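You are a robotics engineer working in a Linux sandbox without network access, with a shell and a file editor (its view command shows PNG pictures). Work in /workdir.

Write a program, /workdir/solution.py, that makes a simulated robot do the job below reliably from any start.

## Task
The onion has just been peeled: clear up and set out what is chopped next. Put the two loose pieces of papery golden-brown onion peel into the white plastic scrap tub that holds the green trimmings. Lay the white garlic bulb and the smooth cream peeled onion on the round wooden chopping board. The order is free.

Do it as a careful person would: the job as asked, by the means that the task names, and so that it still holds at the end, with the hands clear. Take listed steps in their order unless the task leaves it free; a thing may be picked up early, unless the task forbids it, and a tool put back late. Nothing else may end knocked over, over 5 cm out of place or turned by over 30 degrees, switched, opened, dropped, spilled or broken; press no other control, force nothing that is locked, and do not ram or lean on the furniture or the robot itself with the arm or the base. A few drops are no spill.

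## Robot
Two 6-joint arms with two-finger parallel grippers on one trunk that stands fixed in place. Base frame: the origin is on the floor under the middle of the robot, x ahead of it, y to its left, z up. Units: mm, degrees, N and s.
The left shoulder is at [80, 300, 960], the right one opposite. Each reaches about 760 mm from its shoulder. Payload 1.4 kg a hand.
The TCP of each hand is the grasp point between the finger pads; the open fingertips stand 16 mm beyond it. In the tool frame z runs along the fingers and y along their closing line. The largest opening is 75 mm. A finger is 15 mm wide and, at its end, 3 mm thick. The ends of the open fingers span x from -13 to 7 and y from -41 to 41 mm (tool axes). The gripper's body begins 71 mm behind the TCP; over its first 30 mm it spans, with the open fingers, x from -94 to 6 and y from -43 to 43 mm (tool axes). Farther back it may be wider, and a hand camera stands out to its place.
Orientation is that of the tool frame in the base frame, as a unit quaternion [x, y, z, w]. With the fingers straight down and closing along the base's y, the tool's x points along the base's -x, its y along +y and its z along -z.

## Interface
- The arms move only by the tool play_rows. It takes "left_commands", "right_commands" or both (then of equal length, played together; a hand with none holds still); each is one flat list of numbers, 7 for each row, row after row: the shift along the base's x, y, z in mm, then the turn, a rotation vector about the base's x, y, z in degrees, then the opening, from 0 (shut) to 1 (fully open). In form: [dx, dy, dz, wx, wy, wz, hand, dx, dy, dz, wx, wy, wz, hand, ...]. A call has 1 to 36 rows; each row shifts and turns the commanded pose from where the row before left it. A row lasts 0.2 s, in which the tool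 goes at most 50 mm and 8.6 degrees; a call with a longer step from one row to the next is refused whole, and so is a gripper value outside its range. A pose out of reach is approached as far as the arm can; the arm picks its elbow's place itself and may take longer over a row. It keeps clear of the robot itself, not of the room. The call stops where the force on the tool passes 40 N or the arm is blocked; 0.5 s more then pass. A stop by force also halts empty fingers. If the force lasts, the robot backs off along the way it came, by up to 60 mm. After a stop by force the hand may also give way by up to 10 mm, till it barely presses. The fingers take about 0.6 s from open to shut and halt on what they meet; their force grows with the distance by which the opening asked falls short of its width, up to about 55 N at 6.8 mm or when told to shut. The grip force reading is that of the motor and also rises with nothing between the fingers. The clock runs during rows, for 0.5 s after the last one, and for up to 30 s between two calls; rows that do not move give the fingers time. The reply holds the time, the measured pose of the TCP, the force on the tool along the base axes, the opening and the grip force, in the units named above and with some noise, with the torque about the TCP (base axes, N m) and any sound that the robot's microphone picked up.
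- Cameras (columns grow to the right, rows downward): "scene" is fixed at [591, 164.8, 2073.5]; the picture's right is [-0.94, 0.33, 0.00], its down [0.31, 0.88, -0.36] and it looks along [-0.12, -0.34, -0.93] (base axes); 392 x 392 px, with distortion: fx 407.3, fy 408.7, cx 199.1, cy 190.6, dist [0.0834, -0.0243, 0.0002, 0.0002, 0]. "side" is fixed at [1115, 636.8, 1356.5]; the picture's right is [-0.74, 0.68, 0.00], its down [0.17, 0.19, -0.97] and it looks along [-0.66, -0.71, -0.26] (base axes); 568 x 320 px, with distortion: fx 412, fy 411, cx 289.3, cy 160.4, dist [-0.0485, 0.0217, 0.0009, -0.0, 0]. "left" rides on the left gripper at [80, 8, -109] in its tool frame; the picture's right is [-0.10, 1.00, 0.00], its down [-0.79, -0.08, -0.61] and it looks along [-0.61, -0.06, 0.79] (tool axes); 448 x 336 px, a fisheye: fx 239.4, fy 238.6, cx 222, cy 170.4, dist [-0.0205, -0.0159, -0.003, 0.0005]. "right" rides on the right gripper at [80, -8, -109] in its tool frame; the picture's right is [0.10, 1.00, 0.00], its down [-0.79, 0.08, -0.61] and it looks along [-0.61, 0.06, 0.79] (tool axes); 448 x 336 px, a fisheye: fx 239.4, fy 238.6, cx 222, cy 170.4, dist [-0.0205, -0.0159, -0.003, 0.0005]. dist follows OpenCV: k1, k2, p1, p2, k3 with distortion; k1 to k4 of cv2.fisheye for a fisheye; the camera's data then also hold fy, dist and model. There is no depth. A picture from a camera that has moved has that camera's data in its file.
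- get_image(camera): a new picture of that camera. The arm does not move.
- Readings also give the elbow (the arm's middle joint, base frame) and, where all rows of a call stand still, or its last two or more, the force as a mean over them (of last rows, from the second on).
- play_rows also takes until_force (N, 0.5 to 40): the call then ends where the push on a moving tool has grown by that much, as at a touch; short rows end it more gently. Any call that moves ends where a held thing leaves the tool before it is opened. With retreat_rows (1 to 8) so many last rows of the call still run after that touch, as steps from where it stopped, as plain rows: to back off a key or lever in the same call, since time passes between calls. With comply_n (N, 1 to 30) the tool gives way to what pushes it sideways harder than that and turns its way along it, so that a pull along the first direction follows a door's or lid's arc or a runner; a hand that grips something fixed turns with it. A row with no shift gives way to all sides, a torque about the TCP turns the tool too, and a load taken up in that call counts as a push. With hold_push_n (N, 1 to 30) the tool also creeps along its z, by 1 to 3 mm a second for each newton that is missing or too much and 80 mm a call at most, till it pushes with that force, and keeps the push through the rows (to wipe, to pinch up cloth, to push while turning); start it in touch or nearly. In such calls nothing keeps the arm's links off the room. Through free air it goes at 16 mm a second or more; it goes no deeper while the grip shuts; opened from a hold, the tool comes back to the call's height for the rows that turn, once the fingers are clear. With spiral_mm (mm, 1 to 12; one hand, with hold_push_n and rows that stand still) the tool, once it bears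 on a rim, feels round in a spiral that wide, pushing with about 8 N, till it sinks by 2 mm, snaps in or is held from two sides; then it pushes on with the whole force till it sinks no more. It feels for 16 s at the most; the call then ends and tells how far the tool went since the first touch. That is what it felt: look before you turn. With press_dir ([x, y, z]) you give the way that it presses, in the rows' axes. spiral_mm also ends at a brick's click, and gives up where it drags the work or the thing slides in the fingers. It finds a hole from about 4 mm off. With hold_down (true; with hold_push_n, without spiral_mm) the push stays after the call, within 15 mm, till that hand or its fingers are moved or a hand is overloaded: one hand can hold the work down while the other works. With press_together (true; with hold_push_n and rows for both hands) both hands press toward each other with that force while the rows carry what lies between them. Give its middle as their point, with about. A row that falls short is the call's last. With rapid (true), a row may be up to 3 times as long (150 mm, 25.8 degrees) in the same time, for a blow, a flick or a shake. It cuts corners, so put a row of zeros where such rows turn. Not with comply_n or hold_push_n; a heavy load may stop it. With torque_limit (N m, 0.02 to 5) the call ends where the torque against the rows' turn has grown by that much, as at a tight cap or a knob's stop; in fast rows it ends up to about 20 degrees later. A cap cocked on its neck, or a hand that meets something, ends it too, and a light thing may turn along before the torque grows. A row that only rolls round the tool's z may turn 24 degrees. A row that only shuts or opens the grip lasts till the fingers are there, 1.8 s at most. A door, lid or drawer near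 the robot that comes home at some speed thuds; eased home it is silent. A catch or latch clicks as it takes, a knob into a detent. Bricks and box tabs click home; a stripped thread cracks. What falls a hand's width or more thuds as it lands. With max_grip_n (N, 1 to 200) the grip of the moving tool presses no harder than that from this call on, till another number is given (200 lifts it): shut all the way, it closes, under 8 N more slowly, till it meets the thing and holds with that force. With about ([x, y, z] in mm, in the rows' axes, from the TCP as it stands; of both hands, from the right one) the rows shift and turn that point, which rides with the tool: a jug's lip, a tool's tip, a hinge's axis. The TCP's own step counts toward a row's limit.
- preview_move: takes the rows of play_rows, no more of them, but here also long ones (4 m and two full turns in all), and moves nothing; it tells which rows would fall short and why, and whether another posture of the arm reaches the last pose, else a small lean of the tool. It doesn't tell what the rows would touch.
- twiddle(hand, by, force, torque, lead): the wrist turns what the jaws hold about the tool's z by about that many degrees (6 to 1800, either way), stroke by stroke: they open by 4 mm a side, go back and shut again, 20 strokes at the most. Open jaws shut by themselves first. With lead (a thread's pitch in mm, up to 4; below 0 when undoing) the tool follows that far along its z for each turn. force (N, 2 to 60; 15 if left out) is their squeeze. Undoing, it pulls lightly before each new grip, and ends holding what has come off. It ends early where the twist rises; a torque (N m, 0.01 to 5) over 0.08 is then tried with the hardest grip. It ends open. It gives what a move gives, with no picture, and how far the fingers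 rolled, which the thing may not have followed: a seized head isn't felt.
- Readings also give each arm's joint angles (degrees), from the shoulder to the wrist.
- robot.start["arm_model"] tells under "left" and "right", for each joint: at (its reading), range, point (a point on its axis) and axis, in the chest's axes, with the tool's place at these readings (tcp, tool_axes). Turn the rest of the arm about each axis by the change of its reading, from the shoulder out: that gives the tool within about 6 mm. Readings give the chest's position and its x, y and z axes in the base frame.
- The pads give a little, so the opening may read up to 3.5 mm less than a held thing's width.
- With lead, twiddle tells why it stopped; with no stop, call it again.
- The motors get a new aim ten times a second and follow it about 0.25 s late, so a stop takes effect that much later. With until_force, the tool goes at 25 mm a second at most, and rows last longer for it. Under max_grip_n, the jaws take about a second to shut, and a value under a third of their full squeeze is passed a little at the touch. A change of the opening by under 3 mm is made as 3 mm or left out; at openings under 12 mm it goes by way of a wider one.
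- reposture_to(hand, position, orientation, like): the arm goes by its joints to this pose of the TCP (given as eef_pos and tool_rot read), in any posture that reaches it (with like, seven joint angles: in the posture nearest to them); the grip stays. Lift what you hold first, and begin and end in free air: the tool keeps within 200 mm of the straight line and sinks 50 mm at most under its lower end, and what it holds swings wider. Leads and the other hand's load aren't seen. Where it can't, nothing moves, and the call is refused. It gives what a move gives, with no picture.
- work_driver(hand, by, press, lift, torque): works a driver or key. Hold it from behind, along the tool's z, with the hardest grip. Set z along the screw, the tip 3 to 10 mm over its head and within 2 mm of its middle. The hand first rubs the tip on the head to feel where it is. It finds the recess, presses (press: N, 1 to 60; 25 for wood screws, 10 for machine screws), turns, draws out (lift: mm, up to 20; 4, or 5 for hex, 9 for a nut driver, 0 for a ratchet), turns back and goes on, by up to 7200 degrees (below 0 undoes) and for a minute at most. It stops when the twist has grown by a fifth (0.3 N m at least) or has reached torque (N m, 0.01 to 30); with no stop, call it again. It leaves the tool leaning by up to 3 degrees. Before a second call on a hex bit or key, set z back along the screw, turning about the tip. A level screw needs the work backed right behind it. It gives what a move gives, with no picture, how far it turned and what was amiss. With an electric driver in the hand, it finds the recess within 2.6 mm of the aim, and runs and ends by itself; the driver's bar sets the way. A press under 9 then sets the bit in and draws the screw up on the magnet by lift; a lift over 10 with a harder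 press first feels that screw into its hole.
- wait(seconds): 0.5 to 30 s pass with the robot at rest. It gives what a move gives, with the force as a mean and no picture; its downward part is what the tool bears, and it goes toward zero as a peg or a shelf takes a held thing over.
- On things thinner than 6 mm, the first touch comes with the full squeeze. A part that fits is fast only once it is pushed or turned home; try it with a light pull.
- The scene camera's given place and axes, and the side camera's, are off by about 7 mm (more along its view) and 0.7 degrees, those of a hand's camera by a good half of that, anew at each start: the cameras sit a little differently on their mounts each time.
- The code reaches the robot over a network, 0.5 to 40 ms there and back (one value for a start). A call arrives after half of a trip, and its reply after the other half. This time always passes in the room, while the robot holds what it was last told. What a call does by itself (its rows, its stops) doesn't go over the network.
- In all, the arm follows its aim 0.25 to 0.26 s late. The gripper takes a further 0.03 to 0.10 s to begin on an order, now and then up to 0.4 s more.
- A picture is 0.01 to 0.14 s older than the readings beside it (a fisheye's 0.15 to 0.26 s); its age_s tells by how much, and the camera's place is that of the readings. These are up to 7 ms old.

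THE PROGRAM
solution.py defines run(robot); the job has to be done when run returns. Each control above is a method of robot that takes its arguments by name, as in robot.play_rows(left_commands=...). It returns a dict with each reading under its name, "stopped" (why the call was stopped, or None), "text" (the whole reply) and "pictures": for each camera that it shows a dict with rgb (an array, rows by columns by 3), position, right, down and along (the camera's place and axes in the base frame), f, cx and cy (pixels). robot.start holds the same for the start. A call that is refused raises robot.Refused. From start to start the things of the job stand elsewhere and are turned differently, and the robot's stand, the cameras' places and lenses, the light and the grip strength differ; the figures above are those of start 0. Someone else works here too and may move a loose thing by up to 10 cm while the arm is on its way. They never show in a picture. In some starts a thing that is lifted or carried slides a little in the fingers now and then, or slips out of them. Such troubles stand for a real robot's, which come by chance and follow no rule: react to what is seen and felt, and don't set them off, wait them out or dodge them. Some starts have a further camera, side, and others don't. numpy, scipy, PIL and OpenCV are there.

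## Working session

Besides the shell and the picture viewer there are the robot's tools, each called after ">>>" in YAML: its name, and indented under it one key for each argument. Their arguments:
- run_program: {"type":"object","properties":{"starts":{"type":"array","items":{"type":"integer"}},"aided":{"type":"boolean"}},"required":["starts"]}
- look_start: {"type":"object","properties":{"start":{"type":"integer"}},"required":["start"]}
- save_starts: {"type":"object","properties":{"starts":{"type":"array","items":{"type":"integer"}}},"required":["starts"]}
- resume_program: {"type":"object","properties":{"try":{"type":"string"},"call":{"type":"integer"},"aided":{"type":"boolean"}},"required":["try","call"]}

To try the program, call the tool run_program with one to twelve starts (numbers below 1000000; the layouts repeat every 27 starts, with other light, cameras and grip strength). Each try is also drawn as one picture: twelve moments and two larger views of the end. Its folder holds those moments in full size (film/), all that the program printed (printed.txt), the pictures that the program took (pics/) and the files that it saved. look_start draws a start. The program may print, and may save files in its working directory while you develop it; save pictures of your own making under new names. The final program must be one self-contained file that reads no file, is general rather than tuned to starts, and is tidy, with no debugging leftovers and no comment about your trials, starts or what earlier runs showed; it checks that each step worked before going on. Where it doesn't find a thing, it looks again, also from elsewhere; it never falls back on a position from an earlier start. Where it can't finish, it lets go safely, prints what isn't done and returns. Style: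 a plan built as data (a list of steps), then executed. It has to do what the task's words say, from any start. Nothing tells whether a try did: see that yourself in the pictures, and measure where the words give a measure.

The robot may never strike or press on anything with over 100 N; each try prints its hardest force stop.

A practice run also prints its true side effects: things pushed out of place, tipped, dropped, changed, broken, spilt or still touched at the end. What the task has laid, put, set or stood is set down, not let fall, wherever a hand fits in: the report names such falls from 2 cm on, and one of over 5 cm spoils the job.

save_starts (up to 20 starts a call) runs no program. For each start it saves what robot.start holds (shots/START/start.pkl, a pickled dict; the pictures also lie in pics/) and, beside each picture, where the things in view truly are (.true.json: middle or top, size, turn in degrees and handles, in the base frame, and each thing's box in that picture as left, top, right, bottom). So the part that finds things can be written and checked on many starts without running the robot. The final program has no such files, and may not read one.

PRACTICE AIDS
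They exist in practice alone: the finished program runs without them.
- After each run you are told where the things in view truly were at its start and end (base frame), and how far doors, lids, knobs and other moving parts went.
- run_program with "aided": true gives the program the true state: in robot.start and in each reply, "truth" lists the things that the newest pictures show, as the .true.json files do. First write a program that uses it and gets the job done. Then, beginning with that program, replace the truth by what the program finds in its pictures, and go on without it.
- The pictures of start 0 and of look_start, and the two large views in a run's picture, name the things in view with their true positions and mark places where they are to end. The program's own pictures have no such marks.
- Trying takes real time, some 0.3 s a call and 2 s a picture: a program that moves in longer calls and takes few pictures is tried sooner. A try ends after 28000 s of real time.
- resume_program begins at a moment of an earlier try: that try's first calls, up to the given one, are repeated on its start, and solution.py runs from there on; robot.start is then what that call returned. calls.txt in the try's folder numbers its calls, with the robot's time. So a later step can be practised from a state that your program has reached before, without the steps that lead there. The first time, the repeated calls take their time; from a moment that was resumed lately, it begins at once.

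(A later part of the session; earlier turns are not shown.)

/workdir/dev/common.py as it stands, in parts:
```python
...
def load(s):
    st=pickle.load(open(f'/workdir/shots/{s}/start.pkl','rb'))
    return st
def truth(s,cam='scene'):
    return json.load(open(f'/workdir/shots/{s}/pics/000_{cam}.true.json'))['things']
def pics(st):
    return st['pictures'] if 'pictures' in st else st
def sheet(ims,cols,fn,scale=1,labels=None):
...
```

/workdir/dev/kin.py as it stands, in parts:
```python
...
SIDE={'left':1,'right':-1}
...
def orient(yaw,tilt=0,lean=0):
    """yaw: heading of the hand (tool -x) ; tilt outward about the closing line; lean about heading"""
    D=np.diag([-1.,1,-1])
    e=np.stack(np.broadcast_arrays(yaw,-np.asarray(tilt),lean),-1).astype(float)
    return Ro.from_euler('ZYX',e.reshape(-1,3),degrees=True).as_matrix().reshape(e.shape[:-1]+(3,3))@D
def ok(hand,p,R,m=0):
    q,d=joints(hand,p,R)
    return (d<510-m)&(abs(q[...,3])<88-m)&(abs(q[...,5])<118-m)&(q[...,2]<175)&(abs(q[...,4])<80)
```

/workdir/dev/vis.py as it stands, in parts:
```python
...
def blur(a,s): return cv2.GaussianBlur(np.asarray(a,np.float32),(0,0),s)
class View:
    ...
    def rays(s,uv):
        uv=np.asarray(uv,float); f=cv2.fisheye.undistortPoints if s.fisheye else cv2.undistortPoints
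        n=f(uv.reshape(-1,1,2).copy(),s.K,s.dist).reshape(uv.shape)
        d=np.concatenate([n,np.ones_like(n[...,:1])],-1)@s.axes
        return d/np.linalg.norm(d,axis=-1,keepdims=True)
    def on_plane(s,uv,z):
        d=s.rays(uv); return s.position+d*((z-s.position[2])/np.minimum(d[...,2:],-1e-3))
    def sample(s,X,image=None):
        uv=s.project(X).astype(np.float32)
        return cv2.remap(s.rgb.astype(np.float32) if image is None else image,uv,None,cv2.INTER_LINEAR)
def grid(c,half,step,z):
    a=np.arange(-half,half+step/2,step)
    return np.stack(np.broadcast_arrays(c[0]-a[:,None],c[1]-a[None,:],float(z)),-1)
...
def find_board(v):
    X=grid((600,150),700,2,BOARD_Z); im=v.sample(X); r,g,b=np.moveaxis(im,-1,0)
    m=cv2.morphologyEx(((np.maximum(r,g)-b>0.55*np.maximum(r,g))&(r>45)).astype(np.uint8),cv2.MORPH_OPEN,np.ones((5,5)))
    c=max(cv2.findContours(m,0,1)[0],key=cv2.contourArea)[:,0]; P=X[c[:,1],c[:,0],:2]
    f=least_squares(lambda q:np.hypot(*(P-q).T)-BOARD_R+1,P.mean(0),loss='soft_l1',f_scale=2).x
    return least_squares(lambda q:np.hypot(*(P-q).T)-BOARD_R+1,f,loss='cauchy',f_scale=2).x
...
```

View /tmp/a.png

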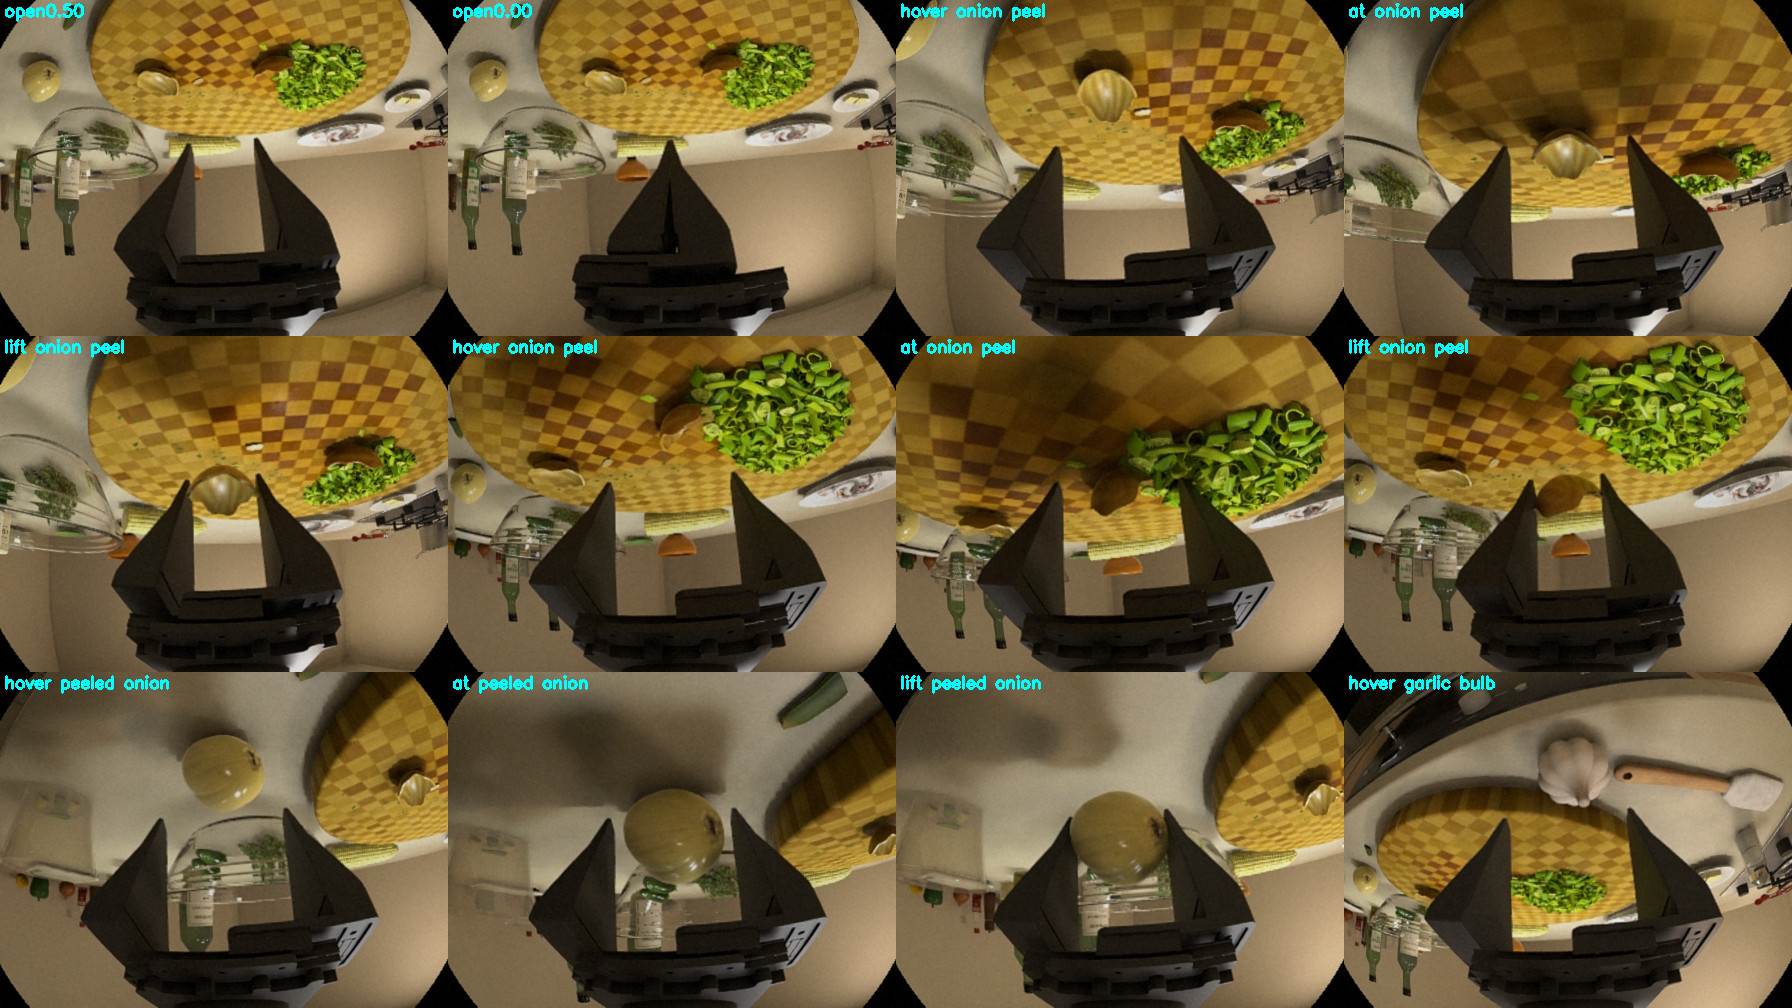

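```bash
cd /workdir/dev; cat > t_geo.py <<'E'
from common import *
from vis import *
np.set_printoptions(precision=1,suppress=True,linewidth=200)
st,log=pickle.load(open('../runs/004_start1/log.pkl','rb'))
D={t:r for t,c,r in log if t.startswith('open')}
ims=[]
for k in ('open1.00','open0.00'):
    im=cv2.resize(D[k]['pictures']['left']['rgb'][120:320,60:400],None,fx=4,fy=4,interpolation=cv2.INTER_CUBIC); im=(255*(im/255.)**0.5).astype(np.uint8)
    for x in range(60,400,20): cv2.line(im,((x-60)*4+2,0),((x-60)*4+2,8),(0,0,255),1); cv2.putText(im,str(x),((x-60)*4-10,22),0,.4,(0,0,255))
    for y in range(120,320,20): cv2.line(im,(0,(y-120)*4+2),(8,(y-120)*4+2),(0,0,255),1); cv2.putText(im,str(y),(10,(y-120)*4+6),0,.4,(0,0,255))
    ims.append(im)
sheet(ims,1,'/tmp/a.png',0.9)
E
python3 t_geo.py
```

```text
(no output)
```

View /tmp/a.png

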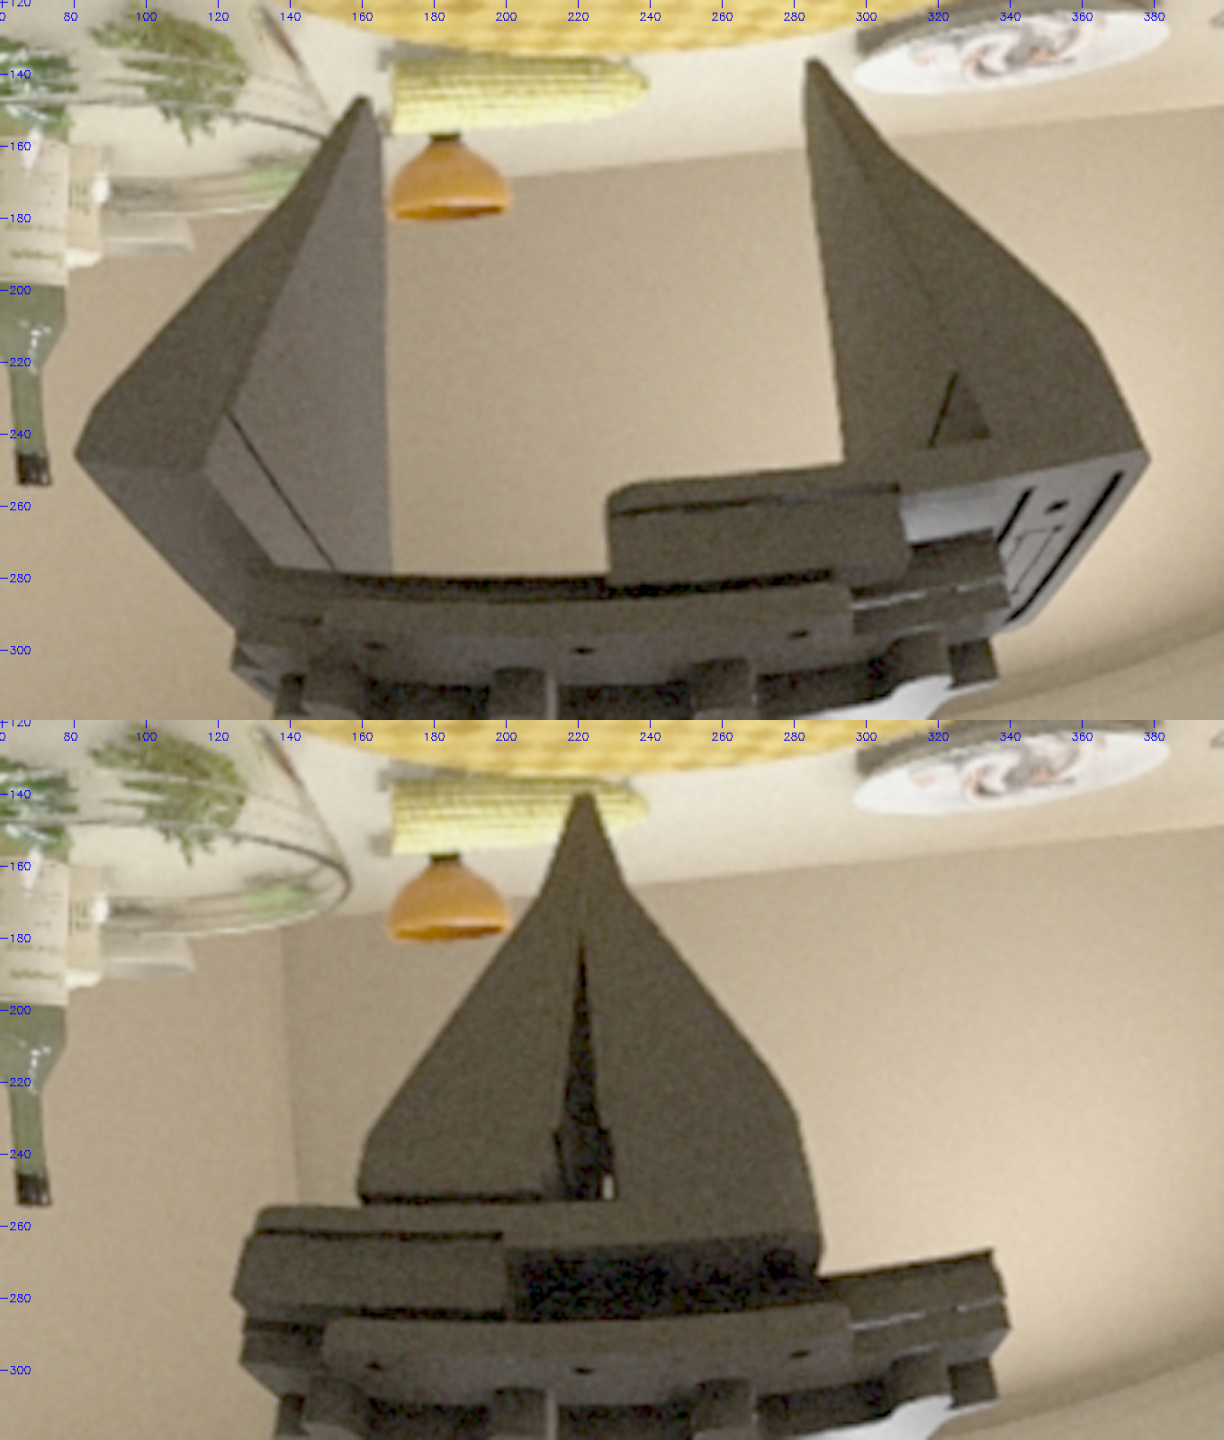

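```bash
cd /workdir/dev; cat >> t_geo.py <<'E'
def toolray(k,uv):
    r=D[k]; v=View(r['pictures']['left']); a=r['arm']; R=Ro.from_quat(a['left_tool_rot']).as_matrix()
    return (v.position-a['left_eef_pos'])@R, v.rays(np.array([uv]))[0]@R
def tri(a,b,sgn):
    o1,d1=toolray('open1.00',a); o2,d2=toolray('open0.00',b); o2=o2+[0,sgn*37.5,0]
    t=np.linalg.lstsq(np.c_[d1,-d2],o2-o1,rcond=None)[0]; print(a,o1+t[0]*d1,o2+t[1]*d2)
print(toolray('open1.00',(222,170)))
tri((160.5,146),(220.5,140),-1); tri((284.5,135.5),(222.5,140),1)
tri((80.5,245.5),(159,252),-1); tri((85,234),(161,238),-1); tri((379,247),(288,268),1); tri((362,210),(280,228),1); tri((306,160),(233,165),1); tri((140,176),(205,176),-1); tri((123,234),(214,233),-1)
E
python3 t_geo.py
cat > t_st.py <<'E'
from common import *
from vis import *
import time,matplotlib
E
python3 -c "import matplotlib" 2>&1 | tail -1
cat > t_st.py <<'E'
from common import *
from vis import *
import time
np.set_printoptions(precision=1,suppress=True,linewidth=200)
st,log=pickle.load(open('../runs/004_start1/log.pkl','rb'))
S=[View(r['pictures']['left'],*r['reg']) for t,c,r in log if t.startswith('stereo')]
def stereo(ref,others,zs):
    h,w=ref.rgb.shape[:2]; uv=np.stack(np.meshgrid(np.arange(w),np.arange(200)),-1).astype(float)
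    d=ref.rays(uv); d=(d/np.minimum(d[...,2:],-1e-3)).astype(np.float32)
    def prep(v):
        g=np.log(blur(v.rgb,0.7)+8); return g-0.85*blur(g,5)
    a=prep(ref)[:200]; B=[prep(v) for v in others]; C=[]
    for z in zs:
        X=ref.position+d*(z-ref.position[2])
        e=[np.minimum(np.abs(v.sample(X,b)-a)@np.array([1,1,.3],np.float32),0.25) for v,b in zip(others,B)]
        C.append([blur(x,1.8) for x in e])
    C=np.array(C); C=0.5*C.mean(1)+0.5*C.min(1)
    k=C.argmin(0); return zs[k],C,ref.position+d*(zs[k]-ref.position[2])[...,None]
ims=[]
for i in range(4):
    a,b,c=S[3*i:3*i+3]; t0=time.time(); zs=np.arange(910,980,2.)
    Z,C,X=stereo(c,[a,b],zs); print(time.time()-t0)
    col=cv2.applyColorMap(((Z-910)/70*255).astype(np.uint8),cv2.COLORMAP_TURBO)[...,::-1]
    gain=np.minimum(C[15],C[0])-C.min(0)
    ims+=[c.rgb[:200],col,np.repeat(np.clip(gain*3000,0,255).astype(np.uint8)[...,None],3,-1)]
sheet(ims,3,'/tmp/a.png',1.2)
E
python3 t_st.py
```

```text
(array([  80. ,    8.1, -109.1]), array([-0.6, -0.1,  0.8]))
(160.5, 146) [  7.6 -37.2  14.6] [  7.7 -37.2  14.6]
(284.5, 135.5) [ 7.9 39.  14.1] [ 7.9 39.  14.1]
(80.5, 245.5) [  8.6 -59.8 -61.4] [  8.  -59.8 -62.3]
(85, 234) [  8.3 -60.2 -54.7] [  7.7 -60.2 -55.4]
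(379, 247) [  7.   61.  -69.8] [  6.5  61.  -70.9]
(362, 210) [  7.4  60.9 -50.1] [  5.7  61.1 -52.3]
(306, 160) [  8.9  44.3 -13.7] [  9.2  44.3 -13.5]
(140, 176) [  3.  -45.9  -8.5] [  0.9 -46.1 -10.2]
(123, 234) [  9.5 -39.2 -54.8] [  9.3 -39.2 -55. ]
ModuleNotFoundError: No module named 'matplotlib'
0.5214395523071289
0.3380112648010254
0.31455087661743164
0.3201329708099365
```

View /tmp/a.png

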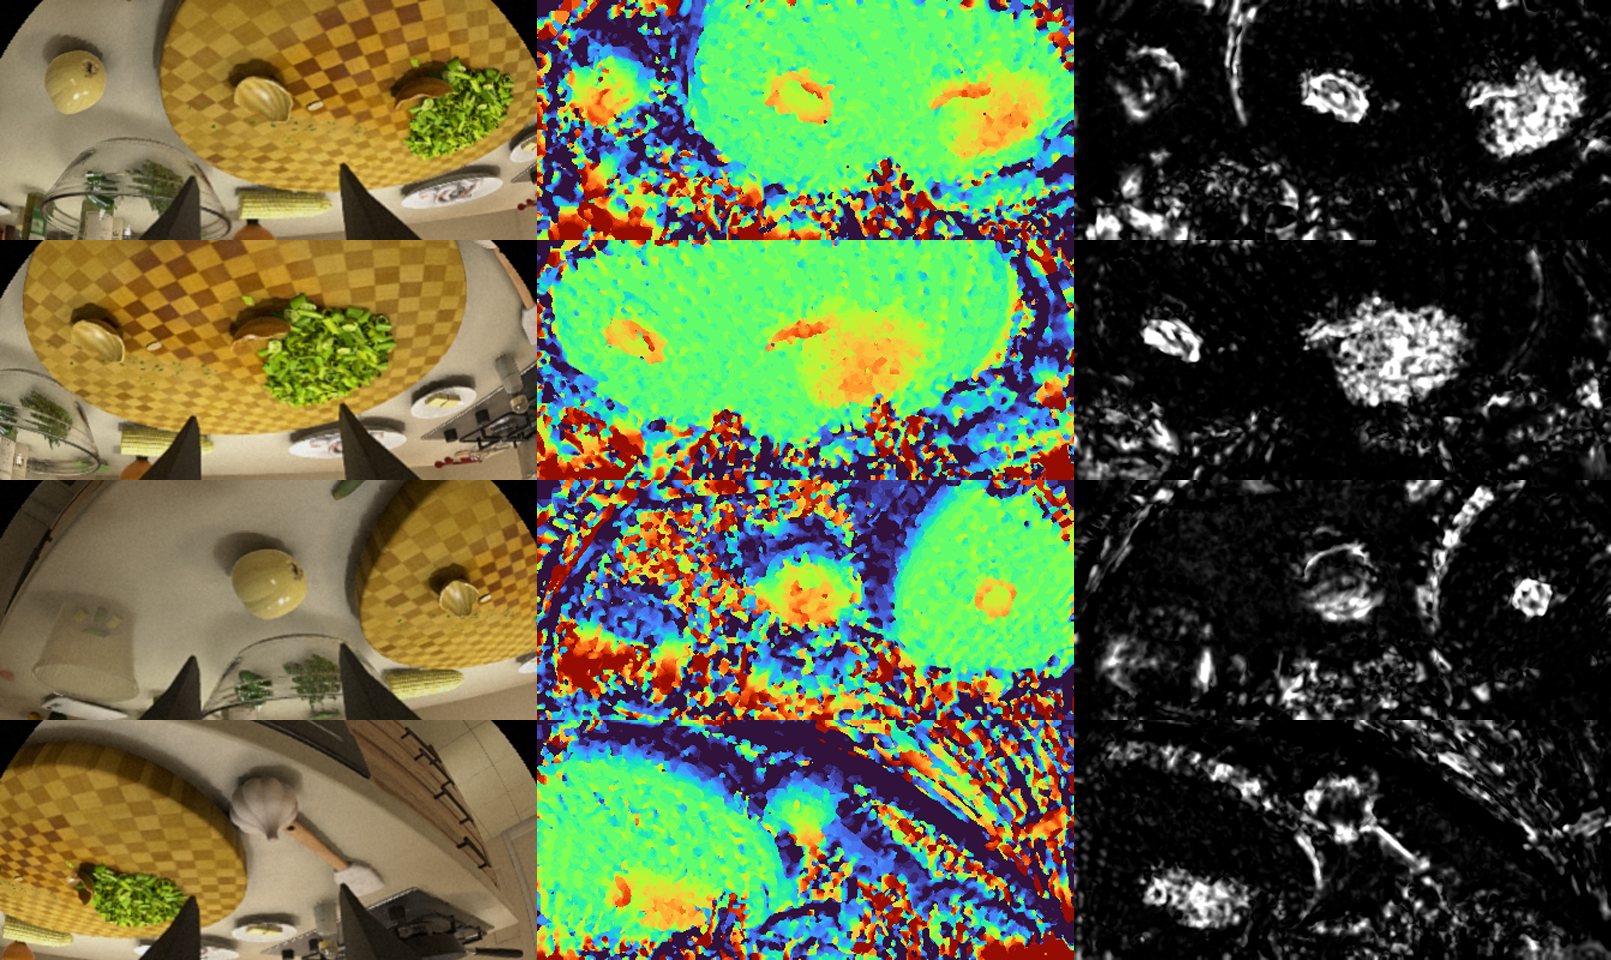

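```bash
cd /workdir/dev; cat > t_top.py <<'E'
from common import *
from vis import *
np.set_printoptions(precision=0,suppress=True)
for s,uv in [(6,(370,68)),(19,(160,120)),(25,(340,85)),(12,(62,140))]:
    b=[t for t in truth(s) if 'board' in t['name']][0]['centre']
    print(s,View(pics(load(s))['scene']).on_plane(np.array([uv]),50)-[b[0],b[1],0])
ims=[]
for s in (1,21,7,11,22,26):
    v=View(pics(load(s))['scene']); c=find_board(v)
    X=grid(c+[0,-180],520,1.4,930)[130:600]; ims.append(v.sample(X).astype(np.uint8))
sheet(ims,2,'/tmp/a.png',1,(1,21,7,11,22,26))
E
python3 t_top.py
```

```text
6 [[-1351. -1035.    50.]]
19 [[ -398. -1182.    50.]]
25 [[ -998. -1091.    50.]]
12 [[-1208. -1295.    50.]]
```

View /tmp/a.png

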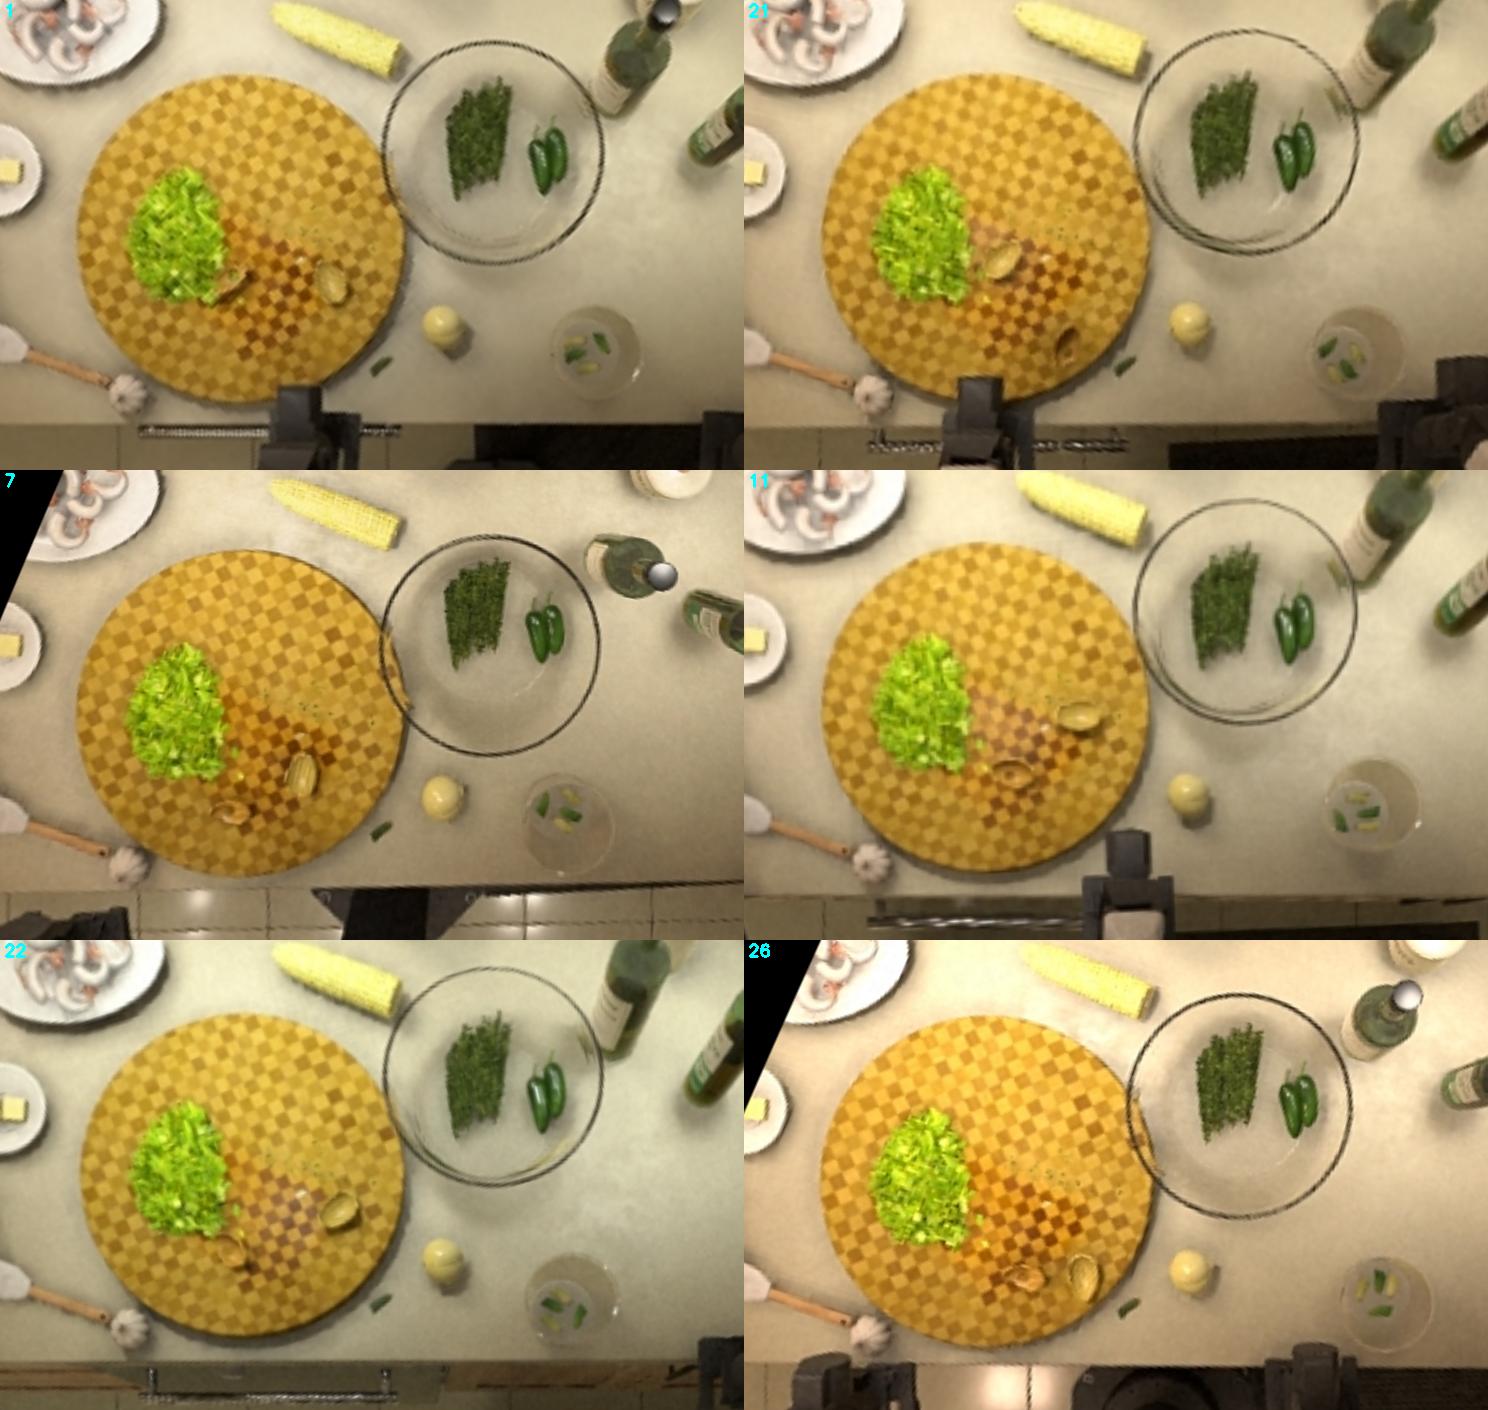

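```bash
cd /workdir/dev; cat > t_reach.py <<'E'
from common import *
from kin import *
def hand_points(w):
    P=[]
    for z,x0,th in [(16,-5,3),(8,-12,4),(-2,-21,6),(-12,-30,8),(-25,-43,13),(-38,-55,18),(-52,-94,23),(-68,-94,23)]:
        for x in np.linspace(x0,7,max(2,int((7-x0)/10)+1)):
            for s in(-1,1):
                P+= [(x,s*w/2,z),(x,s*(w/2+th),z)]
    for x in np.linspace(-94,6,8):
        for y in np.linspace(-43,43,7): P.append((x,y,-71))
    for x in np.linspace(-15,80,8): P.append((x,0,-115))
    for dx in(-14,14):
        for y in(-22,22):
            for dz in (-14,10): P.append((86+dx,y,-116+dz))
    return np.array(P,float)
H=hand_points(52)
for tilt in (0,10,20,25,30,35,40,45,50):
    Q=H@orient(0,tilt).T; best=None
    for off in range(-15,26,5):
        for z in range(1020,925,-2):
            W=Q+[off,0,z]; rr=np.hypot(W[:,0],W[:,1]); rin=48+(W[:,2]-912)/83*11
            if ((W[:,2]<999)&(rr>rin-5)&(rr<72)).any(): break
        if best is None or z+2<best[0]: best=(z+2,off)
    print('tilt',tilt,best)
for s in range(27):
    T=truth(s); tub=[t for t in T if 'tub' in t['name']][0]['centre']; line=f'{s:2d} tub r '+' '.join('%d'%np.hypot(tub[0]-60,tub[1]-300*k) for k in(1,-1))
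    for t in T:
        if t['name']!='onion peel': continue
        line+=' | %s'%('B' if t['tilt'] else 'G')
        for h in SIDE:
            yaw,tilt=np.meshgrid(np.arange(-180,180,3.),np.arange(0,43,3.)); R=orient(yaw,tilt); p=np.r_[t['centre'][:2],960]+R[...,0]*[4,4,0]
            o=ok(h,p,R,3); d=abs((yaw-t['yaw']+90)%180-90)
            line+=' %s:%s'%(h[0],'%2d'%d[o].min() if o.any() else '--')
    print(line)
E
python3 t_reach.py
```

```text
tilt 0 (962, -15)
tilt 10 (954, -15)
tilt 20 (954, -5)
tilt 25 (954, 5)
tilt 30 (952, 10)
tilt 35 (950, 15)
tilt 40 (952, 20)
tilt 45 (962, 20)
tilt 50 (970, 25)
 0 tub r 882 427 | B l: 1 r: 4 | G l:-- r:18
 1 tub r 568 469 | B l: 1 r:-- | G l: 1 r:--
 2 tub r 583 417 | B l: 1 r:-- | G l: 8 r:--
 3 tub r 767 400 | B l: 1 r:-- | G l:14 r: 1
 4 tub r 673 377 | B l: 1 r:-- | G l:18 r:--
 5 tub r 532 526 | B l: 0 r:-- | G l: 1 r:--
 6 tub r 782 440 | B l: 0 r:-- | G l: 1 r: 1
 7 tub r 710 379 | B l: 1 r:38 | G l: 1 r:11
 8 tub r 554 379 | B l: 1 r:-- | G l: 1 r:--
 9 tub r 602 415 | B l: 1 r:-- | G l: 0 r:--
10 tub r 558 415 | B l: 0 r:-- | G l: 1 r:--
11 tub r 1016 537 | B l:-- r: 1 | G l:-- r:36
12 tub r 813 433 | B l: 1 r:43 | G l: 0 r:42
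13 tub r 588 443 | B l: 1 r:-- | G l: 2 r:--
14 tub r 647 427 | B l: 0 r:-- | G l: 1 r:--
15 tub r 580 421 | B l:11 r:-- | G l: 1 r:--
16 tub r 668 401 | B l: 1 r:-- | G l: 7 r:--
17 tub r 650 402 | B l: 1 r:-- | G l:18 r:--
18 tub r 678 392 | B l: 1 r:-- | G l:36 r:--
19 tub r 721 410 | B l: 1 r:-- | G l: 1 r:13
20 tub r 515 483 | B l: 1 r:-- | G l:39 r:--
21 tub r 641 417 | B l: 1 r:-- | G l: 1 r:--
22 tub r 522 457 | B l: 0 r:-- | G l: 1 r:--
23 tub r 667 405 | B l: 1 r:-- | G l:36 r:--
24 tub r 858 425 | B l: 1 r: 1 | G l:-- r: 1
25 tub r 816 440 | B l: 1 r:14 | G l: 1 r:16
26 tub r 811 432 | B l: 1 r:23 | G l: 1 r: 1
```

```bash
cd /workdir; cat > dev/collect.py <<'E'
import pickle
def view_pose(h,P,zmin=1025,dist=190):
    S=np.array([60,300*SIDE[h]]); v=P[:2]-S; rp=np.linalg.norm(v); az=np.degrees(np.arctan2(v[1],v[0]))
    r,z,t=[a.ravel() for a in np.meshgrid(np.arange(220,620,10.),np.arange(zmin,1130,10.),np.arange(0,50,2.5))]
    th=np.radians(t); rc=r-80*np.cos(th)-109*np.sin(th); zc=z+109*np.cos(th)-80*np.sin(th)
    ray=np.degrees(np.arctan2(rp-rc,zc-P[2])); above=37.6+t-ray; d=np.hypot(rp-rc,zc-P[2])
    good=ok(h,np.stack([60+r,S[1]+0*r,z],-1),orient(0,t),3)&(above>16)&(above<26)
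    cost=np.where(good,np.maximum(ray,30)+0.15*abs(d-dist)+0.05*t,1e9); k=cost.argmin()
    return S,az,r[k],z[k],t[k],rc[k],ray[k],d[k]
def run(robot):
    np.set_printoptions(precision=1,suppress=True,linewidth=200)
    st=robot.start; log=[]
    cmd={h:[np.array(st[h+'_eef_pos']),Ro.from_quat(st[h+'_tool_rot']).as_matrix()] for h in SIDE}; last={}
    def move(h,p,R,g=1.0,step=30):
        p=np.array(p,float); p0,R0=cmd[h]; w=Ro.from_matrix(R@R0.T).as_rotvec(degrees=True)
        n=int(max(1,np.ceil(np.linalg.norm(p-p0)/step),np.ceil(np.linalg.norm(w)/6)))
        rows=[*((p-p0)/n),*(w/n),g]*n+[0,0,0,0,0,0,g]*1
        r=robot.play_rows(**{h+'_commands':[float(a) for a in rows]}); cmd[h]=[p,R]; last[h]=r
        if r['stopped']: print(r['stopped'])
    def snap(c,tag):
        r=robot.get_image(camera=c); r['arm']=last.get(c); log.append((tag,c,r)); return r
    def park(h):
        s=SIDE[h]; move(h,[60+250*np.cos(.5),s*(300+250*np.sin(.5)),1060],orient(s*28.6,20))
    for h in SIDE:
        p=cmd[h][0].copy(); p[2]=max(p[2],1015); move(h,p,cmd[h][1]); park(h)
    r=snap('scene','clear'); th=r['truth']
    get=lambda n:[np.array(t['centre']) for t in th if t['name']==n]
    near=lambda P:'left' if P[1]>0 else 'right'
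    b=get('round chopping board')[0]
    jobs=[('survey',b+[-90,-40,25],260,45)]+[('peel%d'%i,c,180,40) for i,c in enumerate(get('onion peel'))]+[('garlic',get('garlic bulb')[0],190,35),('onion',get('peeled onion')[0],190,35),('tub',get('scrap tub')[0]+[0,0,20],220,35)]
    jobs=[(near(j[1]),)+j for j in jobs]; jobs.append(('right' if near(jobs[0][2])=='left' else 'left','other',b+[-120,0,15],300,0))
    for arm in SIDE:
        for h,tag,P,dist,base in jobs:
            if h!=arm: continue
            S,az,r,z,t,rc,ray,d=view_pose(h,P,1050 if tag in('tub','other') else 1025,dist); print(h,tag,round(az),r,z,t,'ray %.0f d %.0f'%(ray,d))
            for k in ((-1,0,1) if base else (0,)):
                a=az+k*np.degrees(base/rc); move(h,[*(S+r*np.array([np.cos(np.radians(a)),np.sin(np.radians(a))])),z],orient(a,t)); snap(h,tag)
        park(arm)
    snap('scene','end')
    pickle.dump((st,log),open('log.pkl','wb'))
E
cat dev/kin.py dev/collect.py > solution.py
```

```text
(no output)
```

>>> run_program:
  starts: [0,2,3,4,6,9,11,12,15,18,21,25]
  aided: true

```text
start 0: the program ran to its end; ended at 47 s after 46 calls; force stops 0; side effects: none; picture: runs/005_start0/film.png
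truly, at the start (base frame, mm): onion peel middle [453.0, -6.0, 950.0], turned 140.0 degrees; scrap tub middle [439.0, -497.0, 952.0], turned -108.0 degrees; onion peel middle [570.0, -79.0, 951.0], turned -90.0 degrees; garlic bulb middle [370.0, 210.0, 936.0], turned -90.0 degrees; round chopping board middle [586.0, 50.0, 925.0], turned -155.0 degrees; peeled onion middle [462.0, -232.0, 936.0], turned -89.0 degrees; silicone spatula middle [425.0, 350.0, 916.0], turned 70.0 degrees; green onion trimming middle [423.0, -491.0, 916.0], turned -13.0 degrees; green onion trimming middle [434.0, -475.0, 916.0], turned -28.0 degrees; green onion trimming middle [429.0, -516.0, 916.0], turned -23.0 degrees; green onion trimming middle [466.0, -500.0, 916.0], turned -98.0 degrees; salt shaker middle [550.0, 435.0, 954.0], turned -90.0 degrees; dishwasher power button middle [342.0, 160.0, 771.0], slid to -0.0 (shut 0.0, open 2.0); dishwasher program dial middle [333.0, 100.0, 777.0], turned to 0.0 degrees (shut 0.0, open 240.0); hob front left knob middle [490.0, 565.0, 930.0], turned to 0.0 degrees (shut 0.0, open 160.0); green onion trimming middle [410.0, -144.0, 912.0], turned -55.0 degrees
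truly, at the end (base frame, mm): onion peel middle [453.0, -6.0, 950.0], turned 140.0 degrees; scrap tub middle [439.0, -497.0, 952.0], turned -108.0 degrees; onion peel middle [570.0, -79.0, 951.0], turned -90.0 degrees; garlic bulb middle [370.0, 210.0, 936.0], turned -90.0 degrees; round chopping board middle [586.0, 50.0, 925.0], turned -155.0 degrees; peeled onion middle [462.0, -232.0, 936.0], turned -89.0 degrees; green onion trimming middle [423.0, -491.0, 916.0], turned -13.0 degrees; green onion trimming middle [434.0, -475.0, 916.0], turned -28.0 degrees; silicone spatula middle [425.0, 350.0, 916.0], turned 70.0 degrees; green onion trimming middle [429.0, -516.0, 916.0], turned -23.0 degrees; green onion trimming middle [466.0, -500.0, 916.0], turned -98.0 degrees; hob front left knob middle [490.0, 565.0, 930.0], turned to 0.0 degrees (shut 0.0, open 160.0); salt shaker middle [550.0, 435.0, 954.0], turned -90.0 degrees; green onion trimming middle [410.0, -144.0, 912.0], turned -55.0 degrees; dishwasher start button middle [342.0, -180.0, 771.0], slid to -0.0 (shut 0.0, open 2.0); hob back left knob middle [610.0, 565.0, 930.0], turned to 0.0 degrees (shut 0.0, open 160.0)
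truly, parts that move: dishwasher power button slides from 0 (shut) to 2 (open) mm: -0 at the start, -0 to -0 on the way, -0 at the end; dishwasher program dial turns from 0 (shut) to 240 (open) degrees: 0 at the start, 0 to 0 on the way, 0 at the end; hob front left knob turns from 0 (shut) to 160 (open) degrees: 0 at the start, 0 to 0 on the way, 0 at the end; hob back left knob turns from 0 (shut) to 160 (open) degrees: 0 at the start, 0 to 0 on the way, 0 at the end; dishwasher start button slides from 0 (shut) to 2 (open) mm: -0 at the start, -0 to -0 on the way, -0 at the end
left survey -34 470.0 1085.0 32.5 ray 44 d 257
left garlic -16 340.0 1025.0 15.0 ray 27 d 195
right peel0 37 500.0 1025.0 27.5 ray 40 d 175
right peel1 23 550.0 1025.0 37.5 ray 51 d 176
right onion 10 420.0 1025.0 17.5 ray 30 d 195
right tub -27 410.0 1080.0 22.5 ray 37 d 222
right other 41 450.0 1100.0 32.5 ray 45 d 298

start 2: the program ran to its end; ended at 48 s after 46 calls; force stops 0; side effects: none; picture: runs/005_start2/film.png
truly, at the start (base frame, mm): onion peel middle [534.0, 322.0, 950.0], turned -137.0 degrees; scrap tub middle [445.0, -139.0, 952.0], turned 123.0 degrees; onion peel middle [499.0, 207.0, 951.0], turned -101.0 degrees; garlic bulb middle [420.0, 460.0, 936.0], turned -90.0 degrees; round chopping board middle [636.0, 300.0, 925.0], turned -155.0 degrees; peeled onion middle [512.0, 18.0, 936.0], turned -89.0 degrees; dishwasher program dial middle [383.0, 350.0, 777.0], turned to 0.0 degrees (shut 0.0, open 240.0); dishwasher power button middle [392.0, 410.0, 771.0], slid to -0.0 (shut 0.0, open 2.0); green onion trimming middle [425.0, -158.0, 916.0], turned 133.0 degrees; green onion trimming middle [465.0, -148.0, 916.0], turned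 -157.0 degrees; green onion trimming middle [437.0, -119.0, 916.0], turned -151.0 degrees; green onion trimming middle [460.0, -131.0, 916.0], turned -142.0 degrees; green onion trimming middle [460.0, 106.0, 912.0], turned -55.0 degrees; dishwasher start button middle [392.0, 70.0, 771.0], slid to -0.0 (shut 0.0, open 2.0); garlic chip middle [606.0, 216.0, 942.0], turned -72.0 degrees; silicone spatula middle [475.0, 600.0, 916.0], turned 70.0 degrees
truly, at the end (base frame, mm): onion peel middle [534.0, 322.0, 950.0], turned -137.0 degrees; scrap tub middle [445.0, -139.0, 952.0], turned 123.0 degrees; onion peel middle [499.0, 207.0, 951.0], turned -101.0 degrees; garlic bulb middle [420.0, 460.0, 936.0], turned -90.0 degrees; round chopping board middle [636.0, 300.0, 925.0], turned -155.0 degrees; peeled onion middle [512.0, 18.0, 936.0], turned -89.0 degrees; silicone spatula middle [475.0, 600.0, 916.0], turned 70.0 degrees; green onion trimming middle [425.0, -158.0, 916.0], turned 133.0 degrees; green onion trimming middle [465.0, -148.0, 916.0], turned -157.0 degrees; green onion trimming middle [437.0, -119.0, 916.0], turned -151.0 degrees; green onion trimming middle [460.0, -131.0, 916.0], turned -142.0 degrees; green onion trimming middle [460.0, 106.0, 912.0], turned -55.0 degrees; garlic chip middle [606.0, 216.0, 942.0], turned -72.0 degrees; salt shaker middle [600.0, 685.0, 954.0], turned -90.0 degrees
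truly, parts that move: dishwasher program dial turns from 0 (shut) to 240 (open) degrees: 0 at the start, 0 to 0 on the way, 0 at the end; dishwasher power button slides from 0 (shut) to 2 (open) mm: -0 at the start, -0 to -0 on the way, -0 at the end; dishwasher start button slides from 0 (shut) to 2 (open) mm: -0 at the start, -0 to -0 on the way, -0 at the end; left peninsula cupboard door turns from 0 (shut) to 108 (open) degrees: 0 at the start, 0 to 0 on the way, 0 at the end; kitchen scale tare button slides from 0 (shut) to 2 (open) mm: -0 at the start, -0 to -0 on the way, -0 at the end; hob front left knob turns from 0 (shut) to 160 (open) degrees: 0 at the start, 0 to 0 on the way, 0 at the end
left survey -5 450.0 1085.0 27.5 ray 39 d 251
left peel0 3 480.0 1035.0 25.0 ray 37 d 188
left peel1 -12 460.0 1025.0 20.0 ray 34 d 180
left garlic 24 410.0 1025.0 15.0 ray 27 d 195
left onion -32 520.0 1025.0 32.5 ray 45 d 196
right tub 23 410.0 1080.0 22.5 ray 35 d 216
right other 53 580.0 1050.0 47.5 ray 68 d 332

start 3: the program ran to its end; ended at 48 s after 46 calls; force stops 0; side effects: none; picture: runs/005_start3/film.png
truly, at the start (base frame, mm): onion peel middle [555.0, 107.0, 950.0], turned 8.0 degrees; scrap tub middle [456.0, -357.0, 952.0], turned 155.0 degrees; onion peel middle [570.0, -39.0, 951.0], turned 164.0 degrees; garlic bulb middle [420.0, 260.0, 936.0], turned -90.0 degrees; round chopping board middle [636.0, 100.0, 925.0], turned -155.0 degrees; peeled onion middle [512.0, -182.0, 936.0], turned -89.0 degrees; dishwasher power button middle [392.0, 210.0, 771.0], slid to -0.0 (shut 0.0, open 2.0); dishwasher program dial middle [383.0, 150.0, 777.0], turned to 0.0 degrees (shut 0.0, open 240.0); green onion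 trimming middle [439.0, -345.0, 916.0], turned -120.0 degrees; dishwasher start button middle [392.0, -130.0, 771.0], slid to -0.0 (shut 0.0, open 2.0); green onion trimming middle [464.0, -342.0, 916.0], turned -110.0 degrees; green onion trimming middle [449.0, -384.0, 916.0], turned 165.0 degrees; green onion trimming middle [478.0, -354.0, 916.0], turned -125.0 degrees; green onion trimming middle [460.0, -94.0, 912.0], turned -55.0 degrees; silicone spatula middle [475.0, 400.0, 916.0], turned 70.0 degrees; salt shaker middle [600.0, 485.0, 954.0], turned -90.0 degrees
truly, at the end (base frame, mm): onion peel middle [555.0, 107.0, 950.0], turned 8.0 degrees; scrap tub middle [456.0, -357.0, 952.0], turned 155.0 degrees; onion peel middle [570.0, -39.0, 951.0], turned 164.0 degrees; garlic bulb middle [420.0, 260.0, 936.0], turned -90.0 degrees; round chopping board middle [636.0, 100.0, 925.0], turned -155.0 degrees; peeled onion middle [512.0, -182.0, 936.0], turned -89.0 degrees; green onion trimming middle [449.0, -384.0, 916.0], turned 165.0 degrees; green onion trimming middle [439.0, -345.0, 916.0], turned -120.0 degrees; green onion trimming middle [464.0, -342.0, 916.0], turned -110.0 degrees; green onion trimming middle [478.0, -354.0, 916.0], turned -125.0 degrees; silicone spatula middle [475.0, 400.0, 916.0], turned 70.0 degrees; salt shaker middle [600.0, 485.0, 954.0], turned -90.0 degrees; hob front left knob middle [540.0, 615.0, 930.0], turned to 0.0 degrees (shut 0.0, open 160.0); dishwasher power button middle [392.0, 210.0, 771.0], slid to -0.0 (shut 0.0, open 2.0); green onion trimming middle [460.0, -94.0, 912.0], turned -55.0 degrees; dishwasher program dial middle [383.0, 150.0, 777.0], turned to 0.0 degrees (shut 0.0, open 240.0)
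truly, parts that move: dishwasher power button slides from 0 (shut) to 2 (open) mm: -0 at the start, -0 to -0 on the way, -0 at the end; dishwasher program dial turns from 0 (shut) to 240 (open) degrees: 0 at the start, 0 to 0 on the way, 0 at the end; dishwasher start button slides from 0 (shut) to 2 (open) mm: -0 at the start, -0 to -0 on the way, -0 at the end; hob front left knob turns from 0 (shut) to 160 (open) degrees: 0 at the start, 0 to 0 on the way, 0 at the end
left survey -26 480.0 1085.0 35.0 ray 47 d 261
left peel0 -21 530.0 1025.0 35.0 ray 48 d 175
left garlic -6 380.0 1025.0 15.0 ray 27 d 194
right peel1 27 560.0 1025.0 40.0 ray 54 d 179
right onion 15 470.0 1025.0 22.5 ray 35 d 195
right tub -8 390.0 1080.0 20.0 ray 34 d 220
right other 41 500.0 1090.0 37.5 ray 52 d 302

start 4: the program ran to its end; ended at 49 s after 46 calls; force stops 0; side effects: none; picture: runs/005_start4/film.png
truly, at the start (base frame, mm): onion peel middle [473.0, 227.0, 950.0], turned 38.0 degrees; scrap tub middle [435.0, -259.0, 952.0], turned -86.0 degrees; onion peel middle [588.0, 167.0, 951.0], turned 57.0 degrees; garlic bulb middle [420.0, 460.0, 936.0], turned -90.0 degrees; round chopping board middle [636.0, 300.0, 925.0], turned -155.0 degrees; peeled onion middle [512.0, 18.0, 936.0], turned -89.0 degrees; dishwasher program dial middle [383.0, 350.0, 777.0], turned to 0.0 degrees (shut 0.0, open 240.0); green onion trimming middle [433.0, -280.0, 916.0], turned -1.0 degrees; green onion trimming middle [418.0, -259.0, 916.0], turned 9.0 degrees; dishwasher power button middle [392.0, 410.0, 771.0], slid to -0.0 (shut 0.0, open 2.0); green onion trimming middle [422.0, -241.0, 916.0], turned -6.0 degrees; green onion trimming middle [462.0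, -252.0, 916.0], turned -76.0 degrees; green onion trimming middle [460.0, 106.0, 912.0], turned -55.0 degrees; dishwasher start button middle [392.0, 70.0, 771.0], slid to -0.0 (shut 0.0, open 2.0); silicone spatula middle [475.0, 600.0, 916.0], turned 70.0 degrees; left peninsula cupboard door middle [431.0, -208.0, 511.0], turned to 0.0 degrees (shut 0.0, open 108.0)
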